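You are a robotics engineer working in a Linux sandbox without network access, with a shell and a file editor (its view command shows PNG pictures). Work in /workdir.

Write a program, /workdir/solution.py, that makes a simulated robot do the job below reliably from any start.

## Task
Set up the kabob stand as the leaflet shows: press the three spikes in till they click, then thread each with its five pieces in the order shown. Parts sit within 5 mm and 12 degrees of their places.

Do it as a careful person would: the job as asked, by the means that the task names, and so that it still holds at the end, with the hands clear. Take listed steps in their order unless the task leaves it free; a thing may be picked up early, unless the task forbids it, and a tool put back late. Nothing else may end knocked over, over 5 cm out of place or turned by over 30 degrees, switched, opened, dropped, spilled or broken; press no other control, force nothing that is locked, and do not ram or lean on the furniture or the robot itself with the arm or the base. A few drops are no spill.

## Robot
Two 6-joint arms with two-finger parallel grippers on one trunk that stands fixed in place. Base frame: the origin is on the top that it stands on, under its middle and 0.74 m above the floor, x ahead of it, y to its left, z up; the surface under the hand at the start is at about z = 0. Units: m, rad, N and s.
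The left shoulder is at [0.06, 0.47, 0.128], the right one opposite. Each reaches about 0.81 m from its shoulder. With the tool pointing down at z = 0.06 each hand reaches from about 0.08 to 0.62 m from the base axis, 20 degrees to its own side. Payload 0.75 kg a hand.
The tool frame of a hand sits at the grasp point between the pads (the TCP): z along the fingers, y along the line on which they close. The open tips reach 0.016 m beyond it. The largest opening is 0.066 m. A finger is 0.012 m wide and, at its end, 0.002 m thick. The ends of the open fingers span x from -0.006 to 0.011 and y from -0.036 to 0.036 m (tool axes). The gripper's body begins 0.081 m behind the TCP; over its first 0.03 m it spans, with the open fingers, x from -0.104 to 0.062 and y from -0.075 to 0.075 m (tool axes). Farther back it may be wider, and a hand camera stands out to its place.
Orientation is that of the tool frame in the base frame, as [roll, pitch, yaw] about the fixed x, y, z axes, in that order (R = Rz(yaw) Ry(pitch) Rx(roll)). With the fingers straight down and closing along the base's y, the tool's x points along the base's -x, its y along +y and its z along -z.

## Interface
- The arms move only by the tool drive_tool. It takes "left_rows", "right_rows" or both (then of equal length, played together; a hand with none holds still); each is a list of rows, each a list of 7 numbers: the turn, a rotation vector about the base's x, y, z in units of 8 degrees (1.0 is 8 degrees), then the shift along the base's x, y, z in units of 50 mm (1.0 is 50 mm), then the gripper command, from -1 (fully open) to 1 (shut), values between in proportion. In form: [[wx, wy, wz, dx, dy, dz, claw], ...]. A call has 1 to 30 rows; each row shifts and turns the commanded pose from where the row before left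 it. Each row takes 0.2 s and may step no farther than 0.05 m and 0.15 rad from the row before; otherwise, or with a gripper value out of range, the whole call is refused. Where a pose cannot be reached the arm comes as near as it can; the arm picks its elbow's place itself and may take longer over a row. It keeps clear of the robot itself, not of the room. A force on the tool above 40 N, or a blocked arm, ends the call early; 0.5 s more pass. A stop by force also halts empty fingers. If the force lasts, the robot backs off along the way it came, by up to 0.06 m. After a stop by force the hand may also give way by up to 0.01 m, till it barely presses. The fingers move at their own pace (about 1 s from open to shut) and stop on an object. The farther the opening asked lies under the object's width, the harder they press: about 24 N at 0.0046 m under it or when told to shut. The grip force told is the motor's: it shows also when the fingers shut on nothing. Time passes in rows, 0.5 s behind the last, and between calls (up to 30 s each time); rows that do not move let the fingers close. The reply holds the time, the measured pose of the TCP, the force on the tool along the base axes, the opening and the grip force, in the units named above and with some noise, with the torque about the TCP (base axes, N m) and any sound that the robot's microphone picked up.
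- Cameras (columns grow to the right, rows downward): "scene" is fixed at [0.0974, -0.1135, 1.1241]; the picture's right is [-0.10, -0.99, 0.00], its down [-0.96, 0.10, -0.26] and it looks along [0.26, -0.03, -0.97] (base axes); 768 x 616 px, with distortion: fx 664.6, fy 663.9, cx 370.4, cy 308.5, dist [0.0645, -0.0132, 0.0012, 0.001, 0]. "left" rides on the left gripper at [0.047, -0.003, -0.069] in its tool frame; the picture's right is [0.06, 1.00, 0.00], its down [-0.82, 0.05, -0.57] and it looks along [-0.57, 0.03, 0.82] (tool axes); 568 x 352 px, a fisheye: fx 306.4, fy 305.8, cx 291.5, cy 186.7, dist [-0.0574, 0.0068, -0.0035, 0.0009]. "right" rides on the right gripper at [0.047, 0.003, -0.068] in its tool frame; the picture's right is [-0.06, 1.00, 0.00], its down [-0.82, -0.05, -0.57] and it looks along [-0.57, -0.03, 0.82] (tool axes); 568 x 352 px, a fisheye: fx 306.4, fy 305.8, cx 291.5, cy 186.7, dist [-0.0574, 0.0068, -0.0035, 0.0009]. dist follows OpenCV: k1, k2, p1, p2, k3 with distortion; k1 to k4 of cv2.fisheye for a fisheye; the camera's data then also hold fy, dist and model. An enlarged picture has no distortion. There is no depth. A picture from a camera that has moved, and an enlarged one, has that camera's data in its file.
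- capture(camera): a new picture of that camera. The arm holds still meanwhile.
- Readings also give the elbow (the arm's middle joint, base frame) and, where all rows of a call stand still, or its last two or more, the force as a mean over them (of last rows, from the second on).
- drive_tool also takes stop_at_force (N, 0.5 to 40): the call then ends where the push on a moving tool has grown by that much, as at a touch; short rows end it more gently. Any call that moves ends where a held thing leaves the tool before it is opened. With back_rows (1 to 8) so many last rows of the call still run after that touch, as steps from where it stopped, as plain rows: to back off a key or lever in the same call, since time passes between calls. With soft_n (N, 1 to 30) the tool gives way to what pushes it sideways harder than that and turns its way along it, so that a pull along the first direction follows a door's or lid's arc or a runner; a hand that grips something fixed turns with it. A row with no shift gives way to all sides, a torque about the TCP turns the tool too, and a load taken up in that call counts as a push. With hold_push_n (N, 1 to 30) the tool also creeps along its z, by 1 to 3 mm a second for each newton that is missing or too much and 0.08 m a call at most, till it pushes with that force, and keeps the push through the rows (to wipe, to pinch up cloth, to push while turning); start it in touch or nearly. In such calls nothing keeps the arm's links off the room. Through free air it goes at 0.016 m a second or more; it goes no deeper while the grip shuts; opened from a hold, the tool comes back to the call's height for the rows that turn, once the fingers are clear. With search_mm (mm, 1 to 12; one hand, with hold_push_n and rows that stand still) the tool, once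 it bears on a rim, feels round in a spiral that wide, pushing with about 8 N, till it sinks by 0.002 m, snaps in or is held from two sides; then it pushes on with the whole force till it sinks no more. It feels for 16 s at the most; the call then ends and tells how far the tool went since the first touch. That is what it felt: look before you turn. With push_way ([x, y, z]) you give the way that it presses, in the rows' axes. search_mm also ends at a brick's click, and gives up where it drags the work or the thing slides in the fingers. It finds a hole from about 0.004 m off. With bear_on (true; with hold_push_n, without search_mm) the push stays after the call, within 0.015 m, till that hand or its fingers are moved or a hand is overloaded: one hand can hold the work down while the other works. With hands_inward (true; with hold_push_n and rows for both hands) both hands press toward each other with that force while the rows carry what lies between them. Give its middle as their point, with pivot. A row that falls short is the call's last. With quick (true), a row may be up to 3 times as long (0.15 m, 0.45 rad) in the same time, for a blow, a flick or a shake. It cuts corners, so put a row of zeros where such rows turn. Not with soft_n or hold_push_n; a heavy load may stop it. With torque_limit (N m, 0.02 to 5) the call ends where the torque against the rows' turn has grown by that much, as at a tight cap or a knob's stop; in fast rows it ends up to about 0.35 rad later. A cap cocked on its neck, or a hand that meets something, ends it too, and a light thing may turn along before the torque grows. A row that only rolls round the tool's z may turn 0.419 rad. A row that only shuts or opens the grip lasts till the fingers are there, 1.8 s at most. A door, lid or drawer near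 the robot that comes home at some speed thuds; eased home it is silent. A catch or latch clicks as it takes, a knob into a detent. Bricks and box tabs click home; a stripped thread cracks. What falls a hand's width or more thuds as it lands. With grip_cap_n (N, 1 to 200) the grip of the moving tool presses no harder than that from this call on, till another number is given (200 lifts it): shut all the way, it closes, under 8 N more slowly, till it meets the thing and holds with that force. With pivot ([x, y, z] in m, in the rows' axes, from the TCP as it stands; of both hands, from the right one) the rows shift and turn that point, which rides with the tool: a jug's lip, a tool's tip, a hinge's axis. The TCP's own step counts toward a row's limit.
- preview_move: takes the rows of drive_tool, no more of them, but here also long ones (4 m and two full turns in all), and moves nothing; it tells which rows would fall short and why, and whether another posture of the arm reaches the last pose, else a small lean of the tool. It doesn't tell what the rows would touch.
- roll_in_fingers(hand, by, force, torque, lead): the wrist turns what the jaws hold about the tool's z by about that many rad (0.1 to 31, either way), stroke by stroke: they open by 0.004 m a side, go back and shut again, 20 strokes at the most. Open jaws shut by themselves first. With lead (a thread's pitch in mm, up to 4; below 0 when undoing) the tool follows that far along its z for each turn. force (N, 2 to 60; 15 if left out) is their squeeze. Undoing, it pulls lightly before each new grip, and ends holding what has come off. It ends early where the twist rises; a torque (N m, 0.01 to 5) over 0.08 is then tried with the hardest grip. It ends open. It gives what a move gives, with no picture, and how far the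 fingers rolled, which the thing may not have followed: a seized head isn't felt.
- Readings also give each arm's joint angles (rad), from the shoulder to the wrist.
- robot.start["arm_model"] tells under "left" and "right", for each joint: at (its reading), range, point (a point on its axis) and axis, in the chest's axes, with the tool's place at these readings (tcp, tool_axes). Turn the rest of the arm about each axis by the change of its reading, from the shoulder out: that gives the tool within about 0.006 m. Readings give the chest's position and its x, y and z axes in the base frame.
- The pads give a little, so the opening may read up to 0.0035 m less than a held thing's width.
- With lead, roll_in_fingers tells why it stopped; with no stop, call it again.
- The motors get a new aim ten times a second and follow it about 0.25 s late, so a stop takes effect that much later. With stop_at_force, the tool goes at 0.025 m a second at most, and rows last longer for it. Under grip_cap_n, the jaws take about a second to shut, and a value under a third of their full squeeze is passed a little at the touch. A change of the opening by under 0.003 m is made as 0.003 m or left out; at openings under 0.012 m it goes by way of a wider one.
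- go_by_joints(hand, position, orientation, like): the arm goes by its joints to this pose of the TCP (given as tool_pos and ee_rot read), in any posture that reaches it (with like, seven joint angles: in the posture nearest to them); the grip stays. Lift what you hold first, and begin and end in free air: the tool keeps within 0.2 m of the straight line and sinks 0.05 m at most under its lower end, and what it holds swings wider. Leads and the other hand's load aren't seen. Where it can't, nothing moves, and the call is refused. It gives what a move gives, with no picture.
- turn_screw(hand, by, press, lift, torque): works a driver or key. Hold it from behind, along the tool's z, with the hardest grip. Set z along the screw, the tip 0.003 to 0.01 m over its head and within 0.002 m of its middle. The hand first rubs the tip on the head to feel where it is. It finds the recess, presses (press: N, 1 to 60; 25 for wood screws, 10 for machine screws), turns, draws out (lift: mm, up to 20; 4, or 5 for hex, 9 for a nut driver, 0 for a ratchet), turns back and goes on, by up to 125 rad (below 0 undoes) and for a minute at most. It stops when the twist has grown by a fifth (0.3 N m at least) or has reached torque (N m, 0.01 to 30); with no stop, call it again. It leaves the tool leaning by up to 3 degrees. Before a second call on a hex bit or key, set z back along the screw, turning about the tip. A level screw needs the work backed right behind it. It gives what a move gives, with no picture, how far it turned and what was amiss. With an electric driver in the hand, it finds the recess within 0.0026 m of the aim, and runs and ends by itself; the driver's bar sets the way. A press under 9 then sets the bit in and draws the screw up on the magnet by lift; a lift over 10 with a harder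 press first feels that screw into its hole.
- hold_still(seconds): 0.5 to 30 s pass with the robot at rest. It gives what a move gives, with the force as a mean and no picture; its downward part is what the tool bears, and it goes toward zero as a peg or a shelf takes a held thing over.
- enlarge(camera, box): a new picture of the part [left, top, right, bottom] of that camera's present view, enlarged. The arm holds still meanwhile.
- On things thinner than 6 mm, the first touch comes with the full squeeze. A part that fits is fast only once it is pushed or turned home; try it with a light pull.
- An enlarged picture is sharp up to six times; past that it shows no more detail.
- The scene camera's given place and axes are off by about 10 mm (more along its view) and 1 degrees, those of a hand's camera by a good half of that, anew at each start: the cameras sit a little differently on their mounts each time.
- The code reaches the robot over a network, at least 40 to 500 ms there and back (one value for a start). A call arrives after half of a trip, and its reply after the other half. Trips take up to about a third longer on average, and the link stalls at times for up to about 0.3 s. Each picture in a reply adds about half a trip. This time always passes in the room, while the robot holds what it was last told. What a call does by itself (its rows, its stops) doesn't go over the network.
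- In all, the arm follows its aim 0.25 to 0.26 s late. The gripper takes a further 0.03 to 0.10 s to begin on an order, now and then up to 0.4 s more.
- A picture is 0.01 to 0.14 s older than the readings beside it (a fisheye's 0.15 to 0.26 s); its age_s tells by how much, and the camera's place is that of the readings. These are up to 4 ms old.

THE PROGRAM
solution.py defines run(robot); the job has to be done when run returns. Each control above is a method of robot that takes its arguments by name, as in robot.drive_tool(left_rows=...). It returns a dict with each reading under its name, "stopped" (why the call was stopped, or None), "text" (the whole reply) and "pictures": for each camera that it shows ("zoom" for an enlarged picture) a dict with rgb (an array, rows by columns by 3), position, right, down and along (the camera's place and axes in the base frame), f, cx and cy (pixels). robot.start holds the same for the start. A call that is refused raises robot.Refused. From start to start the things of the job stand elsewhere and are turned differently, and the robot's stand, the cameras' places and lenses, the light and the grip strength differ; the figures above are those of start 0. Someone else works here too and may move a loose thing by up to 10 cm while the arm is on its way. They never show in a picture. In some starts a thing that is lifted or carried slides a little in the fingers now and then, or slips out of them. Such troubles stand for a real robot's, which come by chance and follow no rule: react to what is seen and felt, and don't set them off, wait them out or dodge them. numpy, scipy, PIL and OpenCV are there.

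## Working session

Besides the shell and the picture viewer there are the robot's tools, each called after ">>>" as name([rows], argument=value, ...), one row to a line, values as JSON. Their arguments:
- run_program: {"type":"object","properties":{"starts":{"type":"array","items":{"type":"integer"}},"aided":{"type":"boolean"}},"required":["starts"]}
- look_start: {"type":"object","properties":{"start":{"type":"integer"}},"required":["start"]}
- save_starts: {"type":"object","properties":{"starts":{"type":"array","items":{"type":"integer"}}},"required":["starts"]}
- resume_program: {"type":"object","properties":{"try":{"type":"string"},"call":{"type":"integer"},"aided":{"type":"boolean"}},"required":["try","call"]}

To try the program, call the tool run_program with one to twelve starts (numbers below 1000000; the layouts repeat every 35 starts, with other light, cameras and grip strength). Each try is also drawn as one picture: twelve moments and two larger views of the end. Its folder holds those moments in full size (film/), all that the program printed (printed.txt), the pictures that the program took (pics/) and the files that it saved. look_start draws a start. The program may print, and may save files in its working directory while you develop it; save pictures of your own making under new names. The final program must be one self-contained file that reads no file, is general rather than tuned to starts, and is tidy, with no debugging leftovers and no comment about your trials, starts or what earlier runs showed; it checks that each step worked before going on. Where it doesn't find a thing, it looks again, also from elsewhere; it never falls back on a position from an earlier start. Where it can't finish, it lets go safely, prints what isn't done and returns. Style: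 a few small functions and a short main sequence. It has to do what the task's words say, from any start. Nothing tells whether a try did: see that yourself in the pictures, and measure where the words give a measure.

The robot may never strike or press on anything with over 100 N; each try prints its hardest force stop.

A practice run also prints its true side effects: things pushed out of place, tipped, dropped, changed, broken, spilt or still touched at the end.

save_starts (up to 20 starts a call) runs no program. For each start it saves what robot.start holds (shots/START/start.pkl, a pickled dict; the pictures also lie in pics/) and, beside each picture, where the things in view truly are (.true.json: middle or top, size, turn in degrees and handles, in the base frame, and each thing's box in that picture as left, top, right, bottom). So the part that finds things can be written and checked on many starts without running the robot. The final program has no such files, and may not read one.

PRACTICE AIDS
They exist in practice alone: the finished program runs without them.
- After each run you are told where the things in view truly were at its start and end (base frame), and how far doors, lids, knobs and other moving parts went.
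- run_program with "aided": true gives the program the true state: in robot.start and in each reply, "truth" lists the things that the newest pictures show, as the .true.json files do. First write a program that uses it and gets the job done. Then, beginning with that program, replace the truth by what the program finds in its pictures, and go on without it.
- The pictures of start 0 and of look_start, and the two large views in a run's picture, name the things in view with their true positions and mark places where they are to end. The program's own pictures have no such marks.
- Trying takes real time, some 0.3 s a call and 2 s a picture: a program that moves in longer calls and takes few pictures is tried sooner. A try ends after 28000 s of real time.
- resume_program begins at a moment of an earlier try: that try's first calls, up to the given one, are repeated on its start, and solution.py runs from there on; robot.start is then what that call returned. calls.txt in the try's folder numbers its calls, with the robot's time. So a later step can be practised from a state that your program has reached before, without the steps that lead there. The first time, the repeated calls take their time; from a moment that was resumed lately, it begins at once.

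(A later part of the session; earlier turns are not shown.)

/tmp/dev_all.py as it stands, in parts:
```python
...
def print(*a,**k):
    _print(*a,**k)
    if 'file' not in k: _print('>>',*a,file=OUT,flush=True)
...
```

```bash
cd /workdir && python3 - <<'P'
import re
L=open('runs/026_start5/drives.txt').read().split('\n')
# find rows with lead z < -8
for i,l in enumerate(L):
    m=re.search(r'lead \[([^\]]*)\]',l)
    if m:
        z=float(m.group(1).split()[2])
        if z<-8: print(i,l[:170])
P
```

```text
81 206.5 l [ 315.8 -134.4   52.4] lead [-1.6 -0.9 -9.6] [ 0.6 -0.4  0.4] [-2.4  5.5  7.6] 0.0048 [1.141, 0.724, 0.0, 1.244, 0.229, 0.429, -0.26] 
82 207.6 l [ 316.6 -135.4   51.6] lead [ -2.9   1.2 -12.8] [ 1.3 -0.1  0.3] [ 0.1  3.1 10.2] 0.0048 [1.143, 0.724, 0.0, 1.253, 0.23, 0.403, -0.264] 
83 208.7 l [ 316.7 -135.6   51.6] lead [ -2.9   2.  -16.8] [ 2.3 -0.   0.2] [-1.1  3.3  9.3] 0.0048 [1.141, 0.724, 0.0, 1.255, 0.251, 0.401, -0.281] 
84 209.7 l [ 316.6 -135.8   51.6] lead [ -3.1   2.9 -20.8] [2.4 0.  0.4] [-2.4  4.1 11.9] 0.0048 [1.141, 0.728, 0.0, 1.241, 0.234, 0.424, -0.269] 
85 210.8 l [ 316.7 -135.9   51.5] lead [ -3.6   3.8 -24.7] [2.5 0.3 0.3] [-1.5  5.9 16.3] 0.0048 [1.143, 0.728, 0.0, 1.241, 0.22, 0.421, -0.255] 
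86 211.8 l [ 316.6 -136.2   51.4] lead [ -3.8   5.3 -28.6] [2.9 0.6 0.3] [-1.1  3.2 16.3] 0.0048 [1.143, 0.73, 0.0, 1.243, 0.23, 0.417, -0.265] 
87 212.9 l [ 316.6 -135.6   50.4] lead [ -4.1   5.3 -31.6] [ 3.4  0.4 -0.1] [-3.   8.8 19.3] 0.0048 [1.141, 0.73, 0.0, 1.248, 0.236, 0.412, -0.262]  heard: snap
107 238.1 l [459.6 334.6  68.5] lead [ 0.1 -0.6 -9.1] [ 1.2 -0.2  0.2] [ 0.  -0.1  1.1] 0.0237 [0.354, 0.044, 0.0, 2.32, -1.442, 0.059, 1.508] 
166 345.0 l [325.8 -52.6  51.1] lead [ -2.    1.9 -11.3] [ 0.8  0.5 -0.1] [-1.3  1.3  9.1] 0.0048 [1.175, 0.524, 0.0, 1.623, -0.731, 0.337, 0.935] 
167 346.1 l [325.8 -53.   51.1] lead [ -2.2   2.6 -15.3] [0.9 0.9 0.2] [-2.1  5.2 12.6] 0.0048 [1.175, 0.524, 0.0, 1.621, -0.724, 0.337, 0.918] 
168 347.1 l [326.5 -53.5  50.9] lead [ -3.4   4.1 -19.1] [1.6 1.2 0.2] [-2.   5.1 15.1] 0.0048 [1.173, 0.525, 0.0, 1.623, -0.737, 0.33, 0.939] 
169 348.2 l [326.5 -53.6  50.8] lead [ -3.8   5.2 -23. ] [2.2 1.5 0.3] [-2.3  5.3 17.7] 0.0048 [1.173, 0.525, 0.0, 1.621, -0.735, 0.33, 0.937] 
170 349.2 l [326.7 -53.1  49.7] lead [ -4.4   5.8 -25.9] [2.7 1.4 0.3] [-3.1  6.4 19.2] 0.0048 [1.173, 0.527, 0.0, 1.621, -0.719, 0.332, 0.923]  heard: snap
207 396.6 l [320.2  21.8  63. ] lead [  0.    3.6 -11.3] [1.1 0.5 0.2] [-1.2  4.1 10.4] 0.0048 [1.021, 0.305, 0.0, 1.962, 0.59, 0.11, -0.606] 
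208 397.7 l [320.3  21.5  62.7] lead [ -0.3   4.7 -15. ] [1.6 1.  0.2] [-4.4  5.5 13.1] 0.0048 [1.021, 0.307, 0.0, 1.96, 0.599, 0.106, -0.62] 
209 399.0 l [320.6  21.5  62.6] lead [ -1.5   5.8 -18.9] [2.2 1.2 0. ] [-4.1  5.3 14.3] 0.0048 [1.021, 0.307, 0.0, 1.958, 0.597, 0.11, -0.611] 
210 400.0 l [320.7  22.2  61.3] lead [ -2.4   6.2 -21.6] [ 2.5  1.  -0.3] [-4.7  8.6 18.6] 0.0048 [1.019, 0.309, 0.0, 1.958, 0.581, 0.117, -0.592]  heard: snap
221 417.1 r [ 194.7 -393.3  245.5] lead [ 0.1  0.6 -9. ] [-1.  -0.4 -0.2] [1.5 0.8 1.9] 0.0659 [0.433, -0.792, 0.0, 2.159, 0.066, 1.613, -0.087] 
222 420.6 r [ 253.7 -346.9  244.5] lead [ 2.   0.1 -8.7] [-0.4 -0.6 -0.6] [-0.5  0.6  2.7] 0.0551 [0.108, -0.735, 0.0, 2.258, 0.557, 1.288, -1.073] 
225 424.6 r [ 259.5 -355.7   65.2] lead [ 1.  -0.6 -9.2] [-0.9 -0.5 -0.9] [-0.2 -0.5  1.8] 0.0551 [0.089, -0.48, 0.0, 2.754, 0.871, 0.681, -1.639] 
234 435.2 r [ 218.6 -321.6  253.9] lead [ 0.1  0.3 -8.2] [-0.6 -0.4 -0.7] [2.2 0.7 1.7] 0.0551 [0.393, -0.838, 0.0, 2.267, 0.417, 1.236, -0.492] 
236 441.8 r [ 227.5 -346.5  243.9] lead [ 0.3  0.5 -8.6] [-0.7  0.   0.2] [0.1 0.6 1.9] 0.0551 [0.023, -0.737, 0.0, 2.271, 0.646, 1.461, -0.798] 
257 503.7 r [ 199.9 -392.5  256.1] lead [-0.9 -1.3 -8.3] [-0.8 -0.1  0.3] [1.1 1.  1.8] 0.0659 [0.428, -0.784, 0.0, 2.121, 0.063, 1.616, -0.086] 
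296 558.7 r [ 335.  -378.4   86. ] lead [-0.1 -1.4 -8.4] [-0.5  0.5 -0.4] [0.3 0.8 2.2] 0.054 [0.686, -0.309, 0.0, 2.574, -0.977, 0.675, 1.761] 
297 559.6 r [ 331.1 -381.4   78.5] lead [-0.1 -1.2 -9. ] [-0.5  0.8 -0.6] [-0.7  0.4  1.5] 0.054 [0.684, -0.297, 0.0, 2.59, -0.977, 0.668, 1.777] 
298 560.6 r [ 330.6 -382.    57.6] lead [ 0.3 -0.5 -8.6] [-0.8  0.7 -0.5] [-0.2  0.6  1.5] 0.054 [0.684, -0.227, 0.0, 2.62, -1.08, 0.621, 1.918] 
488 841.8 r [ 306.7 -145.2   87.3] lead [ -3.9   1.8 -11. ] [-1.3 -0.   0.2] [-3.  -6.6 13.6] 0.03 [0.908, 0.051, 0.0, 2.053, 0.049, 0.654, 0.091] 
674 1098.4 l [369.1 252.3  27.8] lead [-3.4  4.2 -9.2] [1.1 0.7 0.1] [ 1.5 -1.5  9.2] 0.0281 [0.576, 0.068, 0.0, 2.327, 0.283, 0.265, -0.332] 
753 1259.6 l [123.5 130.4  24.8] lead [-1.6  2.5 -8.1] [-1.2  0.4  0.2] [ 1.2 -0.2  1. ] 0.05 [1.337, -0.021, 0.0, 2.51, 0.871, 0.11, 2.133] 
766 1286.0 l [136.6 159.1 242.7] lead [ 1.   3.3 -8.6] [ 0.3 -0.2  0.6] [0.1 0.2 0.9] 0.05 [1.745, -0.295, 0.0, 2.0, -0.73, 1.34, 0.716] 
793 1369.5 l [125.4 113.1 246.7] lead [-21.2  31.4  -9.9] [-16.9   4.1 -45.4] [ 0.2 -1.3  0. ] 0.0511 [1.274, -0.325, 0.0, 1.953, 0.253, 0.99, -3.056] 
794 1370.3 l [125.2 113.1 246.7] lead [-24.3  44.1 -12.2] [-21.5   5.8 -59.8] [ 1.1 -1.   0.8] 0.0511 [1.274, -0.325, 0.0, 1.953, 0.253, 0.99, -3.056] 
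795 1371.2 l [124.3 112.8 246.9] lead [-26.5  57.1 -14.6] [-26.    7.7 -73.9] [ 0.3 -2.9  0.5] 0.0511 [1.278, -0.325, 0.0, 1.953, 0.253, 0.99, -3.061] 
796 1372.0 l [122.5 113.5 243.5] lead [ -28.3   77.3 -173.2] [-30.6   9.5 -87.7] [-0.6 -2.7  1.3] 0.0511 [1.281, -0.326, 0.0, 1.962, 0.255, 0.983, -3.061] 
797 1372.9 l [120.7 113.6 238.2] lead [ -28.2   97.3 -326.5] [ -35.3   11.3 -101.4] [ 0.2 -3.4  2.2] 0.0511 [1.288, -0.326, 0.0, 1.981, 0.255, 0.963, -3.061] 
798 1373.8 l [119.8 114.2 233.4] lead [ -27.2  116.7 -475. ] [ -40.    13.1 -115.1] [ 0.3 -2.9  1.5] 0.0511 [1.29, -0.326, 0.0, 1.997, 0.255, 0.951, -3.061] 
799 1374.6 l [117.6 114.3 229.8] lead [ -23.9  136.  -619.8] [ -44.3   14.4 -129. ] [ 1.  -4.1  0.7] 0.0511 [1.3, -0.33, 0.0, 2.014, 0.25, 0.93, -3.056] 
800 1375.5 l [116.  115.3 225.3] lead [ -18.9  154.3 -760.3] [ -49.2   16.4 -142.5] [ 1.4 -2.8  1.5] 0.0511 [1.306, -0.332, 0.0, 2.03, 0.248, 0.916, -3.054] 
801 1376.3 l [114.9 114.9 223.8] lead [ -12.7  172.9 -798.8] [ -53.8   18.2 -156. ] [ 1.4 -2.6  2.2] 0.0511 [1.309, -0.332, 0.0, 2.035, 0.246, 0.911, -3.051] 
802 1380.2 l [110.   74.5 436.1] lead [ -31.8   61.3 -208.3] [-13.7   5.4 -40.7] [ 0.2  2.6 -2.9] 0.0511 [1.609, 0.365, 0.0, 0.314, -0.414, 2.196, -2.271] 
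803 1381.1 l [109.7  74.4 436.4] lead [ -31.5   61.4 -208.6] [-13.6   5.5 -40.7] [-0.2  3.7 -2.9] 0.0511 [1.611, 0.368, 0.0, 0.307, -0.417, 2.199, -2.272] 
804 1381.9 l [109.7  74.4 436.5] lead [ -31.5   61.4 -208.7] [-13.6   5.5 -40.7] [ 0.4   2.7  -2.81] 0.0511 [1.611, 0.368, 0.0, 0.307, -0.417, 2.199, -2.272] 
805 1388.7 l [236.6 164.8 247.7] lead [ -28.9   63.3 -212.7] [ 14.1 -38.  -11.3] [ 0.9 -2.7  1.8] 0.0511 [1.016, -0.297, 0.0, 1.878, 0.061, 1.133, -0.124] 
806 1389.8 l [239.5 167.2 241.2] lead [ -31.8   60.9 -206.2] [ 17.4 -36.8 -15.3] [ 2.  -2.7  1.6] 0.0511 [1.026, -0.318, 0.0, 1.929, 0.019, 1.068, -0.021] 
807 1392.4 l [296.8 254.  249.8] lead [ -31.5   59.2 -212.7] [ 15.4 -39.4  -8.7] [-1.  -0.4  1.8] 0.0511 [0.309, -0.311, 0.0, 2.004, 0.759, 1.339, -0.682] 
808 1396.0 l [123.3 150.6 248.9] lead [ -30.8   58.4 -210.6] [ 22.1 -36.1  -9.7] [1.2 0.6 0.6] 0.0511 [1.777, -0.321, 0.0, 2.005, -0.728, 1.285, 0.719] 
809 1397.0 l [135.3 159.7 240.9] lead [ -29.3   58.3 -209.9] [ 24.3 -33.8 -11.1] [ 0.1  1.7 -0.2] 0.0511 [1.751, -0.295, 0.0, 2.005, -0.731, 1.34, 0.719] 
810 1398.4 l [135.6 160.  240.3] lead [ -29.6   58.  -209.3] [ 24.3 -33.6 -11.4] [0.04 0.09 0.58] 0.0659 [1.751, -0.293, 0.0, 2.005, -0.731, 1.344, 0.721] 
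811 1403.9 l [256.9 481.7 285.8] lead [ -30.8   59.  -207.9] [ 19.   -0.3 -38.6] [-1.7  0.  -2.5] 0.0659 [-0.026, -0.339, 0.0, 1.754, -0.035, 2.009, 0.028] 
812 1404.9 l [243.1 469.3 294.6] lead [ -34.3   57.5 -209.2] [ 18.6  -4.1 -38.8] [2.1 0.  0.5] 0.0659 [-0.03, -0.375, 0.0, 1.754, 0.035, 2.053, 0.0] 
813 1409.5 l [159.8 291.6 293.1] lead [ -30.9   57.1 -208.6] [  6.7 -20.1 -37.7] [-0.3  2.8 -1.3] 0.0659 [1.005, -0.335, 0.0, 1.719, 0.063, 2.002, 0.028] 
814 1411.4 l [151.6 224.  291. ] lead [ -31.3   59.1 -206. ] [  7.1 -30.9 -29.6] [-0.1 -1.2  0.1] 0.0659 [1.18, -0.34, 0.0, 1.712, 0.044, 1.709, 0.002] 
815 1413.6 l [274.5 136.5 290.5] lead [ -29.    56.8 -205.2] [ 17.3 -33.7 -20.9] [-2.6  2.4 -2.8] 0.0659 [0.986, -0.065, 0.0, 1.471, 0.026, 1.428, 0.0] 
816 1416.8 l [426.2 298.1 290.1] lead [ -29.6   59.9 -205.2] [ 32.5 -18.8 -21.6] [-1.8  1.2 -1. ] 0.0659 [0.436, -0.033, 0.0, 1.433, 0.007, 1.44, 0.007] 
817 1418.9 l [279.6 324.9 293.7] lead [ -34.4   59.1 -208.8] [ 23.9 -20.6 -29.8] [ 2.5 -1.7  0.6] 0.0659 [0.557, -0.344, 0.0, 1.705, 0.037, 1.707, -0.012] 
818 1422.5 l [317.9 501.  291.3] lead [ -33.    59.9 -209. ] [ 30.8   0.1 -30.4] [ 3.2 -0.5  1.3] 0.0659 [-0.124, -0.34, 0.0, 1.71, 0.007, 1.723, -0.019] 
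819 1424.4 l [451.5 509.8 288.1] lead [ -27.    58.9 -205.9] [ 37.5  -0.2 -21.2] [-4.2 -0.7 -1.1] 0.0659 [-0.119, -0.072, 0.0, 1.485, 0.035, 1.428, -0.003] 
820 1427.0 l [245.9 447.8 285.7] lead [ -33.    58.7 -211.5] [ 28.5  -3.2 -32.3] [1.7 0.  1.9] 0.0659 [0.08, -0.539, 0.0, 1.878, 0.037, 1.813, 0.11] 
831 1465.2 l [112.1 196.7 243.7] lead [ -32.    57.9 -208.9] [  0.4 -33.5 -27.5] [-0.5  0.4  0.5] 0.0659 [1.299, -0.351, 0.0, 1.887, 0.117, 1.482, -0.077] 
832 1468.8 l [147.4 335.2 249.6] lead [ -29.9   59.1 -212.2] [  0.7 -40.7 -14.1] [ 0.5 -1.5  1.1] 0.0659 [0.274, -0.778, 0.0, 2.232, 0.565, 1.716, -0.941] 
833 1476.2 l [146.5 154.3 246.5] lead [ -62.2   22.4 -209.5] [-35.2   2.3 -89.3] [ 0.7 -1.6  2.2] 0.0511 [1.349, -0.328, 0.0, 1.89, -0.08, 1.236, -2.285] 
834 1478.5 l [127.6 114.8 243.1] lead [ -43.3   61.9 -206.1] [-19.6   5.1 -57. ] [ 1.4 -2.7  1.1] 0.0511 [1.265, -0.326, 0.0, 1.963, 0.257, 0.984, -3.06] 
835 1479.3 l [126.3 114.6 242.7] lead [ -47.6   73.  -204.3] [-24.4   6.5 -71.6] [ 1.7 -1.5  0. ] 0.0511 [1.269, -0.326, 0.0, 1.965, 0.257, 0.984, -3.06] 
836 1480.3 l [124.1 114.8 242.9] lead [ -49.8   83.9 -202.7] [-28.9   8.1 -85.9] [ 1.1 -3.7  0.4] 0.0511 [1.276, -0.328, 0.0, 1.967, 0.255, 0.981, -3.061] 
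837 1481.2 l [123.6 114.9 242.9] lead [ -51.3   94.6 -201.2] [ -33.9    9.6 -100.1] [ 0.9 -1.1  1.1] 0.0511 [1.278, -0.33, 0.0, 1.967, 0.253, 0.983, -3.06] 
838 1482.0 l [123.1 115.  242.8] lead [ -52.4  105.3 -199.6] [ -38.8   11.1 -114.3] [-0.1 -1.6  0.2] 0.0511 [1.279, -0.33, 0.0, 1.967, 0.251, 0.984, -3.054] 
839 1482.9 l [122.7 115.  239.9] lead [ -54.4  123.9 -354.5] [ -43.1   12.5 -128.4] [ 1.3 -3.7  1.2] 0.0511 [1.281, -0.33, 0.0, 1.977, 0.253, 0.974, -3.063] 
840 1483.8 l [121.2 114.9 235.9] lead [ -55.   142.5 -505.4] [ -48.2   14.  -142.1] [ 1.3 -3.3  1.6] 0.0511 [1.286, -0.33, 0.0, 1.991, 0.253, 0.956, -3.065] 
841 1484.6 l [118.9 115.2 233. ] lead [ -53.1  160.8 -653.4] [ -53.1   15.4 -155.7] [ 1.9 -2.5  0.4] 0.0511 [1.293, -0.333, 0.0, 2.005, 0.253, 0.944, -3.063] 
842 1485.5 l [118.4 115.5 229. ] lead [ -50.6  178.8 -797.5] [ -58.2   16.7 -169.1] [ 0.8 -2.6  1.2] 0.0511 [1.295, -0.333, 0.0, 2.018, 0.253, 0.93, -3.063] 
843 1486.3 l [115.9 115.5 224.3] lead [ -45.6  196.7 -936.9] [ 54.1 -15.6 156.3] [ 0.4 -3.6  0.9] 0.0511 [1.306, -0.335, 0.0, 2.037, 0.248, 0.908, -3.06] 
844 1487.2 l [115.2 116.  223.8] lead [ -39.7  214.2 -976.4] [ 50.1 -14.7 142.7] [ 1.4 -3.2  1. ] 0.0511 [1.309, -0.337, 0.0, 2.04, 0.246, 0.906, -3.056] 
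847 1489.8 l [109.  112.  243.6] lead [-38.8  29.1 -13.8] [0.5 0.2 1.7] [ 0.2  0.9 -1.3] 0.0511 [1.323, -0.339, 0.0, 1.977, 0.246, 0.962, -3.061] 
848 1490.7 l [109.  111.9 243.8] lead [-38.8  29.2 -14. ] [0.6 0.2 1.7] [-0.35  0.84 -1.96] 0.0511 [1.323, -0.339, 0.0, 1.977, 0.246, 0.962, -3.061] 
849 1497.3 l [204.3 144.  246. ] lead [ -6.3  49.7 -15.8] [-18.    2.1  49.5] [ 2.  -4.5  1.4] 0.0511 [1.079, -0.113, 0.0, 1.656, 0.134, 1.447, -0.822] 
850 1500.4 l [236.8 163.6 246.5] lead [-38.8  30.1 -16.3] [-3.1  0.4  1.4] [ 2.4 -2.4  1.8] 0.0511 [1.037, -0.309, 0.0, 1.901, 0.023, 1.091, -0.016] 
851 1503.0 l [295.9 253.1 249.2] lead [-37.7  29.3 -22.1] [-1.8  1.4  1.4] [-0.8 -0.3  1. ] 0.0511 [0.311, -0.312, 0.0, 2.009, 0.763, 1.335, -0.682] 
852 1506.6 l [123.9 150.9 251.9] lead [-37.5  28.2 -23. ] [-2.5  0.5  0.3] [ 1.2 -0.7  0.7] 0.0511 [1.775, -0.323, 0.0, 1.997, -0.724, 1.293, 0.716] 
853 1507.4 l [134.9 158.7 241.6] lead [-35.8  29.2 -23. ] [-2.7  0.6  0.8] [ 0.1 -0.4  0.3] 0.0511 [1.754, -0.295, 0.0, 2.004, -0.733, 1.34, 0.717] 
854 1508.8 l [134.9 159.1 240.8] lead [-35.8  28.8 -22.2] [-2.7  0.6  0.6] [ 0.35 -0.37  0.9 ] 0.0659 [1.754, -0.293, 0.0, 2.005, -0.733, 1.34, 0.721] 
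855 1513.1 l [277.9 391.4 285.1] lead [-36.   30.4 -20.2] [-1.4 -1.5  2.2] [-1.7  1.1 -2.6] 0.0659 [0.367, -0.222, 0.0, 1.651, -0.024, 2.004, 0.021] 
856 1514.1 l [265.5 384.1 291.8] lead [-39.7  29.4 -18.2] [-1.7 -1.7  1.8] [ 1.2 -0.8 -1.6] 0.0659 [0.368, -0.244, 0.0, 1.651, 0.035, 2.032, 0.0] 
857 1518.7 l [ 90.5 228.9 296. ] lead [-37.6  26.8 -20.1] [-2.4  0.3  2.3] [-0.1  2.8 -1.1] 0.0659 [1.4, -0.209, 0.0, 1.593, 0.061, 2.0, 0.016] 
858 1520.6 l [ 49.6 166.2 292.7] lead [-38.6  30.6 -18.9] [-1.9  1.3  1.9] [-0.6 -0.9  0.8] 0.0659 [1.578, -0.215, 0.0, 1.592, 0.044, 1.689, -0.002] 
859 1522.8 l [135.2  39.7 288.1] lead [-37.1  27.6 -15.5] [-2.8  1.3  1.6] [ 0.9  1.4 -1.8] 0.0659 [1.388, 0.082, 0.0, 1.299, 0.023, 1.466, 0.003] 
860 1525.9 l [357.1 138.9 291. ] lead [-35.9  30.8 -16. ] [-2.9 -0.5  1.6] [-0.9  0.  -0.1] 0.0659 [0.833, 0.11, 0.0, 1.253, 0.014, 1.477, -0.002] 
861 1528.1 l [226.2 216.7 290.6] lead [-38.8  32.9 -16.1] [-2.5  0.1  2. ] [ 1.2 -2.8  0.7] 0.0659 [0.967, -0.218, 0.0, 1.602, 0.035, 1.682, -0.012] 
862 1531.6 l [349.5 389.6 290.1] lead [-37.9  30.2 -14.7] [-1.9 -2.2  2.1] [-1.4  0.  -2.1] 0.0659 [0.267, -0.202, 0.0, 1.587, 0.007, 1.721, -0.021] 
863 1533.6 l [478.9 342.3 294.6] lead [-37.1  27.8 -17.8] [-2.6 -1.7  1.6] [-4.2  1.  -1.2] 0.0659 [0.283, 0.075, 0.0, 1.29, 0.028, 1.459, 0.005] 
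864 1536.3 l [245.5 449.7 282.7] lead [-41.1  30.6 -20.1] [-1.2 -1.6  2.3] [ 2.3 -0.7  0.7] 0.0659 [0.082, -0.529, 0.0, 1.88, 0.026, 1.822, 0.098] 
875 1575.6 l [ 91.5 184.9 242.8] lead [-37.   27.9 -16.5] [-2.4  1.1  2. ] [-0.7  2.9 -2.1] 0.0659 [1.431, -0.309, 0.0, 1.85, 0.044, 1.494, 0.035] 
876 1579.4 l [150.2 334.3 251.8] lead [-36.6  30.5 -22.3] [-1.5  1.8  1.6] [ 0.9 -1.4  0.2] 0.0659 [0.278, -0.77, 0.0, 2.22, 0.565, 1.712, -0.934] 
877 1586.9 l [146.8 153.9 243.9] lead [-69.  -5. -17.] [-18.3  -2.7 -47.4] [ 0.4 -1.2  1. ] 0.0511 [1.347, -0.328, 0.0, 1.899, -0.077, 1.223, -2.285] 
878 1589.1 l [126.6 114.9 241. ] lead [-48.8  34.  -14.1] [ -5.5   1.  -14.4] [ 1.2 -3.2  1.5] 0.0511 [1.271, -0.325, 0.0, 1.969, 0.253, 0.979, -3.051] 
879 1590.1 l [125.4 114.4 241. ] lead [-52.   45.9 -10.7] [-10.1   2.2 -29. ] [ 1.7 -2.9  0.7] 0.0511 [1.271, -0.326, 0.0, 1.974, 0.26, 0.972, -3.061] 
883 1593.5 l [121.9 114.7 239. ] lead [ -58.4  100.5 -153.6] [-28.8   7.5 -86.4] [ 1.  -2.9  1.6] 0.0511 [1.281, -0.328, 0.0, 1.981, 0.257, 0.97, -3.061] 
884 1594.4 l [119.8 114.7 234.1] lead [ -57.4  120.  -302.1] [ -33.3    8.9 -100.4] [ 1.6 -3.4  1.4] 0.0511 [1.292, -0.332, 0.0, 2.0, 0.251, 0.949, -3.058] 
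885 1595.2 l [119.4 115.  231.1] lead [ -55.8  139.1 -447.7] [ -38.    10.2 -114.4] [ 0.4 -3.   1.7] 0.0511 [1.293, -0.332, 0.0, 2.011, 0.251, 0.935, -3.058] 
886 1596.1 l [118.2 115.7 227.8] lead [ -52.9  157.4 -590.1] [ -43.1   12.1 -128.1] [ 1.5 -3.   1.4] 0.0511 [1.297, -0.333, 0.0, 2.023, 0.251, 0.925, -3.058] 
887 1597.0 l [117.2 115.8 224.9] lead [ -49.1  175.7 -729.5] [ -48.    13.7 -141.9] [ 0.5 -3.4  1.4] 0.0511 [1.3, -0.333, 0.0, 2.033, 0.251, 0.915, -3.056] 
888 1597.8 l [116.2 116.1 224. ] lead [ -44.1  193.6 -768.6] [ -52.7   15.6 -155.2] [ 0.9 -2.5  0.8] 0.0511 [1.302, -0.333, 0.0, 2.035, 0.253, 0.915, -3.065] 
889 1601.5 l [119.1  67.7 431.5] lead [ -38.8   67.7 -201.7] [-13.7   5.  -41.3] [ 0.2  2.5 -2.6] 0.0511 [1.58, 0.394, 0.0, 0.281, -0.394, 2.194, -2.279] 
890 1602.3 l [119.   67.9 431.8] lead [ -38.7   67.5 -202. ] [-13.6   5.4 -41.5] [-0.1  1.6 -1. ] 0.0511 [1.585, 0.394, 0.0, 0.281, -0.408, 2.194, -2.281] 
891 1603.2 l [119.   67.9 431.8] lead [ -38.7   67.5 -202. ] [-13.6   5.4 -41.5] [ 0.13  2.24 -1.61] 0.0511 [1.585, 0.396, 0.0, 0.281, -0.408, 2.194, -2.281] 
892 1610.0 l [236.8 165.2 246.2] lead [ -36.3   69.  -204.4] [ 14.5 -38.4 -12. ] [ 1.7 -2.2  1.5] 0.0511 [1.014, -0.3, 0.0, 1.888, 0.059, 1.117, -0.119] 
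893 1611.0 l [239.2 167.9 241. ] lead [ -38.7   66.3 -199.2] [ 17.5 -37.  -15.7] [ 2.4 -2.5  1.1] 0.0511 [1.03, -0.323, 0.0, 1.936, 0.01, 1.061, -0.014] 
894 1613.7 l [297.5 254.1 247.3] lead [ -39.    64.6 -203.2] [ 15.4 -39.7  -9.4] [ 0.2 -1.4  1.1] 0.0511 [0.307, -0.311, 0.0, 2.012, 0.761, 1.328, -0.686] 
895 1617.2 l [122.7 148.6 251.1] lead [ -37.7   65.7 -203.3] [ 22.4 -36.2 -10.5] [-0.3 -0.4  1.2] 0.0511 [1.778, -0.316, 0.0, 1.993, -0.724, 1.292, 0.714] 
896 1618.3 l [134.1 160.1 241.9] lead [ -35.    65.2 -203.6] [ 24.9 -33.9 -11.8] [0.  0.9 1.1] 0.0511 [1.756, -0.298, 0.0, 2.007, -0.733, 1.342, 0.723] 
897 1619.7 l [135.  160.4 240.7] lead [ -35.9   64.9 -202.4] [ 24.8 -33.8 -12. ] [ 0.07 -0.22  1.19] 0.0659 [1.754, -0.297, 0.0, 2.009, -0.733, 1.342, 0.723] 
898 1624.5 l [273.1 440.2 286.8] lead [ -37.5   65.7 -202.1] [ 18.1  -4.  -39.4] [-2.2  1.1 -2.4] 0.0659 [0.164, -0.279, 0.0, 1.696, -0.03, 2.007, 0.019] 
899 1625.6 l [258.6 429.7 292.9] lead [ -40.8   64.5 -201.5] [ 17.   -7.4 -40. ] [ 2.9 -0.3  1.9] 0.0659 [0.171, -0.312, 0.0, 1.707, 0.033, 2.037, 0.005] 
900 1630.1 l [130.7 258.  293.9] lead [ -38.5   62.4 -201.5] [  2.6 -20.9 -38.4] [-0.1  2.8 -1.7] 0.0659 [1.199, -0.274, 0.0, 1.662, 0.063, 1.995, 0.014] 
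901 1632.1 l [104.6 191.5 293. ] lead [ -38.5   64.1 -200.7] [  1.2 -31.5 -30.8] [ 0.4  1.1 -0.2] 0.0659 [1.382, -0.276, 0.0, 1.648, 0.042, 1.709, 0.009] 
902 1634.2 l [212.3  79.3 289.2] lead [ -37.3   64.  -198.5] [ 10.2 -36.4 -22. ] [-1.4  3.  -2.2] 0.0659 [1.187, 0.014, 0.0, 1.381, 0.024, 1.442, -0.003] 
903 1637.4 l [402.5 218.9 289.6] lead [ -38.6   65.  -197.8] [ 28.  -25.  -22.5] [-0.2  0.4  0. ] 0.0659 [0.628, 0.037, 0.0, 1.351, 0.009, 1.454, -0.003] 
904 1639.5 l [258.7 270.3 291.8] lead [ -41.6   65.  -199.3] [ 19.2 -24.9 -30.4] [ 2.4 -2.4  2.2] 0.0659 [0.761, -0.288, 0.0, 1.663, 0.038, 1.688, -0.014] 
905 1643.1 l [336.7 445.2 291.9] lead [ -37.6   67.7 -199.9] [ 30.   -6.3 -30.9] [-0.1  0.2 -0.4] 0.0659 [0.084, -0.279, 0.0, 1.653, 0.009, 1.723, -0.012] 
906 1645.2 l [473.3 431.  290.3] lead [ -33.6   64.2 -198.9] [ 36.9  -7.3 -21.9] [-2.8 -1.2 -2.2] 0.0659 [0.079, 0.002, 0.0, 1.391, 0.031, 1.443, 0.002] 
907 1647.8 l [245.7 448.1 285.1] lead [ -38.9   66.2 -203.7] [ 27.9  -3.3 -33.1] [ 2.6 -0.7  2.2] 0.0659 [0.082, -0.532, 0.0, 1.876, 0.033, 1.82, 0.105] 
918 1686.8 l [ 94.7 187.2 242. ] lead [ -37.7   61.3 -199.4] [  1.1 -32.5 -29.4] [-0.1  1.9 -1.2] 0.0659 [1.415, -0.312, 0.0, 1.854, 0.047, 1.499, 0.024] 
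919 1690.7 l [150.4 334.  250.2] lead [ -37.6   64.2 -203.4] [  0.9 -41.2 -14.4] [ 1.3 -0.8  3.1] 0.0659 [0.271, -0.771, 0.0, 2.229, 0.571, 1.709, -0.944] 
920 1698.2 l [147.6 153.9 249.6] lead [ -70.7   28.1 -203.8] [-35.5   1.9 -90.2] [-0.7 -1.1  2.9] 0.0514 [1.347, -0.325, 0.0, 1.876, -0.082, 1.248, -2.281] 
921 1700.5 l [127.7 113.6 246. ] lead [ -50.8   68.4 -200.2] [-19.9   4.7 -57.8] [ 0.5 -1.2  0.7] 0.0514 [1.267, -0.323, 0.0, 1.951, 0.253, 0.993, -3.053] 
922 1701.3 l [125.8 113.1 245.2] lead [ -54.4   81.3 -201. ] [-24.6   5.9 -72. ] [ 1.3 -1.8  1.7] 0.0514 [1.269, -0.323, 0.0, 1.955, 0.265, 0.991, -3.067] 
923 1702.2 l [125.6 113.2 245.1] lead [ -57.8   93.9 -201.6] [-29.3   7.1 -86.3] [ 0.5 -2.9  0.3] 0.0514 [1.267, -0.323, 0.0, 1.955, 0.265, 0.99, -3.067] 
924 1703.0 l [125.3 113.3 245. ] lead [ -61.   106.4 -202. ] [ -33.9    8.1 -100.7] [ 0.7 -2.9  1.6] 0.0514 [1.269, -0.323, 0.0, 1.955, 0.265, 0.99, -3.067] 
925 1703.9 l [123.1 113.  245.4] lead [ -61.9  119.3 -202.9] [ -38.     9.2 -115.1] [ 1.5 -3.4  0.9] 0.0514 [1.279, -0.326, 0.0, 1.958, 0.258, 0.984, -3.058] 
926 1704.8 l [121.7 113.6 242. ] lead [ -62.7  139.4 -359.5] [ -42.8   10.9 -129.2] [ 0.5 -2.1  1.6] 0.0514 [1.283, -0.326, 0.0, 1.969, 0.258, 0.977, -3.058] 
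927 1705.6 l [121.1 113.4 238.9] lead [ -62.9  159.7 -513. ] [ -47.3   11.9 -143.3] [ 1.1 -2.4  1.6] 0.0514 [1.285, -0.328, 0.0, 1.981, 0.258, 0.965, -3.058] 
928 1706.5 l [119.3 114.2 234.2] lead [ -61.2  179.2 -661.9] [ -51.5   13.3 -157.2] [ 1.5 -2.5  0.6] 0.0514 [1.292, -0.33, 0.0, 2.0, 0.257, 0.946, -3.063] 
929 1707.3 l [119.  114.4 231.9] lead [ -59.2  198.5 -808.5] [ 56.2 -14.7 169.9] [ 0.5 -2.2  1.9] 0.0514 [1.293, -0.33, 0.0, 2.007, 0.257, 0.937, -3.061] 
930 1708.2 l [116.8 114.8 227.2] lead [ -54.9  217.3 -950.4] [ 52.1 -13.9 156. ] [ 1.5 -2.9  1.4] 0.0514 [1.3, -0.332, 0.0, 2.023, 0.255, 0.923, -3.06] 
931 1709.1 l [115.8 114.8 225.4] lead [ -49.5  236.1 -988.6] [ 47.5 -12.6 142.5] [ 2.5 -3.1  1.1] 0.0514 [1.306, -0.333, 0.0, 2.032, 0.251, 0.913, -3.056] 
934 1711.7 l [109.2 111.6 247.7] lead [-39.2  28.3 -15.4] [0.4 0.4 2.1] [ 0.4  2.6 -1.5] 0.0514 [1.323, -0.335, 0.0, 1.96, 0.246, 0.979, -3.061] 
935 1712.5 l [109.3 111.6 247.9] lead [-39.3  28.3 -15.6] [0.5 0.4 2.1] [-0.28  1.92 -2.22] 0.0514 [1.323, -0.335, 0.0, 1.96, 0.246, 0.979, -3.061] 
936 1719.2 l [205.6 143.  245. ] lead [ -8.3  49.8 -16.4] [-18.2   2.2  49.6] [ 1.2 -2.9  1.6] 0.0514 [1.08, -0.108, 0.0, 1.651, 0.129, 1.445, -0.817] 
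937 1722.2 l [237.1 162.2 244. ] lead [-39.8  30.6 -15.4] [-3.1  0.2  1.6] [ 1.9 -2.7  2. ] 0.0514 [1.037, -0.304, 0.0, 1.902, 0.026, 1.087, -0.01] 
938 1724.6 l [297.7 253.  249.7] lead [-40.4  30.  -21.6] [-1.9  1.6  1.4] [-0.4 -0.1  1.5] 0.0514 [0.312, -0.311, 0.0, 2.004, 0.759, 1.33, -0.681] 
939 1728.2 l [123.  150.2 250.5] lead [-39.3  29.6 -21.1] [-2.6  0.8  0.6] [0.8 0.4 0.7] 0.0514 [1.777, -0.319, 0.0, 1.998, -0.726, 1.29, 0.717] 
940 1729.1 l [136.2 159.4 241.5] lead [-38.8  29.8 -21. ] [-2.6  0.7  0.8] [ 0.6 -1.1  1.6] 0.0514 [1.749, -0.297, 0.0, 2.007, -0.733, 1.337, 0.721] 
941 1734.5 l [256.2 459.8 273. ] lead [-39.1  29.2 -17. ] [-1.3 -2.4  2.4] [ 1.5 -0.5 -2.6] 0.0514 [0.091, -0.494, 0.0, 1.89, -0.038, 1.792, 0.138] 
942 1735.5 l [240.5 445.4 282.2] lead [-40.2  29.  -18. ] [-1.8 -2.1  2.2] [-0.2  0.  -1.4] 0.0514 [0.105, -0.539, 0.0, 1.888, 0.03, 1.831, 0.136] 
```

```bash
cd /workdir && cat src/26_pieces.py src/25_spike.py; cat dev/last.py; python3 - <<'P'
import pickle
s=pickle.load(open('shots/0/start.pkl','rb'))
m=s['arm_model']['left']
for k,v in m.items(): print(k,v)
P
```

```text
def wheel(radius, height):
    return np.r_[circle(radius, height / 2), circle(radius, -height / 2)]


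def ball(radius, height):
    return np.concatenate([circle(np.sqrt(radius ** 2 - z ** 2), z, 32) for z in np.linspace(-0.5, 0.5, 11) * height])


BODY = {"zucchini": wheel(0.021, 0.02), "onion": wheel(0.02, 0.017), "meatball": ball(0.019, 0.032),
        "tomato": ball(0.0175, 0.029), "paneer": lattice((0.029, 0.029, 0.025), 1)}
BALLS = ("meatball", "tomato")
# per kind: typical colours (see colours()) relative to the worktop, each with its spread; pale ones bleach in bright light
TINTS = {"zucchini": [(-0.24, -0.2, 0.3, 0.09, 0.17, 0.55), (-0.45, -0.35, -0.8, 0.12, 0.2, 0.6),
                      (-0.32, 0.1, 0.72, 0.05, 0.15, 0.3)],
         "onion": [(-0.1, 0.43, 0.3, 0.09, 0.08, 0.5), (0.4, 0.6, -0.8, 0.25, 0.15, 0.6),
                   (-0.22, 0.5, 0.72, 0.08, 0.07, 0.3)],
         "meatball": [(0.28, 0.19, -0.25, 0.13, 0.11, 0.5)],
         "tomato": [(0.05, -0.9, -0.2, 0.13, 0.35, 0.7), (-0.2, -0.35, 0.45, 0.09, 0.2, 0.3)],
         "paneer": [(-0.22, 0.23, 0.5, 0.06, 0.08, 0.4), (-0.14, 0.12, 0.25, 0.045, 0.05, 0.3),
                    (-0.29, 0.37, 0.7, 0.05, 0.06, 0.3)],
         "paper": [(-0.22, 0.25, 0.3, 0.08, 0.1, 0.5), (-0.29, 0.37, 0.7, 0.05, 0.06, 0.3)]}


def half_height(kind):
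    return BODY[kind][:, 2].max()


def likeness(hue, kind):
    hue = np.maximum(hue, np.float32([-9, -0.9, -9]))
    return np.max([np.exp(-0.35 * (((hue - t[:3]) / t[3:]) ** 2).sum(-1)) for t in np.float32(TINTS[kind])], 0)


def blobs(view, kind, middle, half):
    """Places on the table where a patch of a piece's size has its colour."""
    cell = 0.0025
    points = grid(np.r_[middle[:2], half_height(kind) + 0.007], half, cell)
    seen = np.float32(view.shows(points) & (unit(view.T[:3, 3] - points)[..., 2] > 0.55))
    like = likeness(sample(view.hue, view.pixels(points)), kind) * seen
    inner, outer = (ring_mean(like, *ring, cell) / np.maximum(ring_mean(seen, *ring, cell), 0.7)
                    for ring in ((0, 0.016), (0.028, 0.036)))
    score = inner - outer
    peaks = (score == cv2.dilate(score, np.ones((15, 15)))) & (score > 0.15) & (ring_mean(seen, 0, 0.022, cell) > 0.7)
    return points[peaks][np.argsort(-score[peaks])[:6]]


def piece_edges(view, kind, T):
    """A piece's outline and the outlines of its flat faces that the camera sees."""
    body, eye = BODY[kind], at(inv(T), view.T[:3, 3])
    parts = [(body, 60)]
    for axis in {"paneer": (0, 1, 2), "zucchini": (2,), "onion": (2,)}.get(kind, ()):
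        end = body[:, axis].max() * np.sign(eye[axis])
        if abs(unit(eye - np.eye(3)[axis] * end)[axis]) > 0.2 and abs(eye[axis]) > abs(end):
            parts.append((body[np.isclose(body[:, axis], end)], 24))
    if kind == "meatball":
        return [(view, view.hue[..., 0] + view.hue[..., 1], 0.12, *outline(view, T, *parts[0]))]
    return [(view, view.edgy, 0.1, *outline(view, T, *part)) for part in parts]


def hole_darkness(view, kind, place, attitudes):
    """For each attitude, how much darker than its rim the near end of the hole shows."""
    facing = attitudes[:, :, 2] @ unit(view.T[:3, 3] - place)
    end, sunk = half_height(kind), 0.003 * (kind in BALLS)
    rings = np.r_[circle(0.001, end - sunk, 8), circle(0.0025, end - sunk, 16), circle(0.0075, end, 24)]
    points = place + rings @ attitudes.transpose(0, 2, 1) * np.sign(facing)[:, None, None]
    light = sample(view.hue[..., 2], view.pixels(points))
    darkness = np.percentile(light[:, 24:], 25, axis=1) - np.sort(light[:, :24])[:, 6:].mean(1)
    return darkness * (abs(facing) > 0.35) * (view.shows(points).mean(1) > 0.7)


def spread_axes(count):
    """Attitudes whose z axes are spread evenly over the upper half of a sphere."""
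    return np.array([turn(level(2.4 * i) * np.arccos(1 - i / count)) for i in range(count)])


def fit_piece(view, kind, start, spread=(0.015, 0.3), reaches=(0.006, 0.004, 0.002, 0.001)):
    """A piece's pose near a first guess, and how well that agrees with the picture (0 to 1)."""
    T, share = fit(lambda T: piece_edges(view, kind, T), start, np.repeat(spread, 3), reaches)
    inside = np.array([view.pixels(at(T, BODY[kind][::len(BODY[kind]) // 8 + 1] * s)) for s in (0.4, 0.6, 0.8)])
    return T, share * min(likeness(sample(view.hue, inside), kind).mean() / 0.25, 1)


def best_fit(view, kind, starts, **options):
    def merit(found):
        T, agreement = found
        darkness = hole_darkness(view, kind, T[:3, 3], T[None, :3, :3])[0]
        return agreement + 0.3 * np.clip(darkness, 0, 0.4) + 0.04 * (abs(T[2, 2]) > 0.99)

    return max((fit_piece(view, kind, start, **options) for start in starts), key=merit)


def upright_guesses(view, kind, place):
    yaws = (0, 0.5, 1) if kind == "paneer" else (0,)
    ray = view.pixels(place)
    return [pose(view.on_level(ray, half_height(kind) + z), turn(UP * a)) for a in yaws for z in (0, 0.012)]


def turn_to_hole(view, kind, T):
    """A ball's pose with its axis through the darkest spot, and how dark that is."""
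    attitudes = spread_axes(1500)
    darkness = hole_darkness(view, kind, T[:3, 3], attitudes)
    return pose(T[:3, 3], attitudes[darkness.argmax()]), darkness.max()


def pose_of_piece(view, kind, place):
    """Search for the way a piece lies; gives its pose and its agreement with the picture."""
    T, agreement = best_fit(view, kind, upright_guesses(view, kind, place))
    if agreement < 0.9:
        turned = [pose(T[:3, 3], R @ turn(UP * a)) for R in spread_axes(16) for a in (0, 0.8)[:1 + (kind == "paneer")]]
        T, agreement = best_fit(view, kind, turned + upright_guesses(view, kind, T[:3, 3]))
    if kind == "paneer":
        return best_fit(view, kind, [pose(T[:3, 3], np.roll(T[:3, :3], k, 1)) for k in range(3)])
    return T, agreement


def round_edges(view, T, profile, count):
    """Points on the two flanks of a turned part with this (z, radius) profile, and their normals."""
    side = unit(np.cross(UP, at(inv(T), view.T[:3, 3])))
    z = np.linspace(profile[0][0], profile[-1][0], count)
    radius = np.interp(z, *np.transpose(profile))
    points, normals = [], []
    for way in (side, -side):
        flank = np.outer(z, UP) + np.outer(radius, way)
        q = view.pixels(at(T, flank))
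        normal = unit(np.gradient(q, axis=0)) @ [[0, -1], [1, 0]]
        points.append(flank)
        normals.append(normal * np.sign((normal * (view.pixels(at(T, flank + 0.001 * way)) - q)).sum()))
    return np.concatenate(points), np.concatenate(normals)


def tip_edges(view, T, start=SPIKE_LENGTH - 0.045):
    """A spike's frame lies on top of its collar."""
    shaft = [(start, SHAFT_R), (SPIKE_LENGTH - 0.012, SHAFT_R)]
    point = [(SPIKE_LENGTH - 0.009, 0.75 * SHAFT_R), (SPIKE_LENGTH - 0.002, 0.2 * SHAFT_R)]
    return [(view, view.hue, 0.12, *round_edges(view, T, *part)) for part in ((shaft, 30), (point, 6))]


def spike_edges(view, T):
    collars = circle(COLLAR_R), np.r_[circle(COLLAR_R), circle(COLLAR_R, -0.003)]
    return [(view, view.hue, 0.12, *outline(view, T, collar, 40)) for collar in collars] + tip_edges(view, T, 0.008)


def fit_spike(view, T, search=0.005):
    starts = [moved(T, view.T[:3, :3] @ shift) for shift in lattice((2 * search, 2 * search, 0), 0.005)]
    return max((fit(lambda T: spike_edges(view, T), start, [0.005] * 3 + [0.04] * 3, (0.003, 0.002, 0.001))
                for start in starts), key=lambda found: found[1])


def fit_tip(views, T):
    """How far a standing spike's tip lies from where it was expected, and the agreement."""
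    found, agreement = max((fit(lambda T: sum((tip_edges(view, T) for view in views), []), moved(T, shift),
                                [0.005, 0.005, 0.003] + [0.002] * 3, (0.003, 0.002, 0.001))
                            for shift in lattice((0.016, 0.016, 0), 0.004)), key=lambda found: found[1])
    return at(found, SPIKE_LENGTH * UP) - at(T, SPIKE_LENGTH * UP), agreement


import sys;sys.path.insert(0,'dev')
from load import *
V=views(sys.argv[1]);idx=[int(i) for i in sys.argv[3:]];print(len(V))
mont([np.uint8(V[i].rgb)[...,::-1] for i in idx],min(len(idx),4),float(sys.argv[2]))
at [0.92572, 0.38083, 0.0, 1.09624, 0.00052, 1.6797, 0.91961]
range [[-3.05433, 3.05433], [-1.81514, 1.22173], [0.0, 0.0], [0.03491, 3.10669], [-3.05433, 3.05433], [-1.8326, 2.19911], [-3.05433, 3.05433]]
point [[0.06, 0.47, -0.048], [0.06, 0.47, 0.0], [0.06, 0.47, 0.0], [0.1603, 0.3367, 0.2564], [0.28, 0.1776, 0.2751], [0.3399, 0.0981, 0.2844], [0.3389, 0.0993, 0.1797]]
axis [[0.0, 0.0, -1.0], [0.799, 0.6013, 0.0], [0.0, 0.0, 0.0], [0.799, 0.6013, 0.0], [-0.5986, 0.7955, -0.0935], [0.7991, 0.6012, -0.0005], [0.0096, -0.0119, 0.9999]]
slides [False, False, False, False, False, False, False]
tcp [0.338, 0.1004, 0.0847]
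tool_axes [[-0.9999, 0.0053, 0.0089], [0.0054, 0.9999, 0.0119], [-0.0088, 0.0119, -0.9999]]
```

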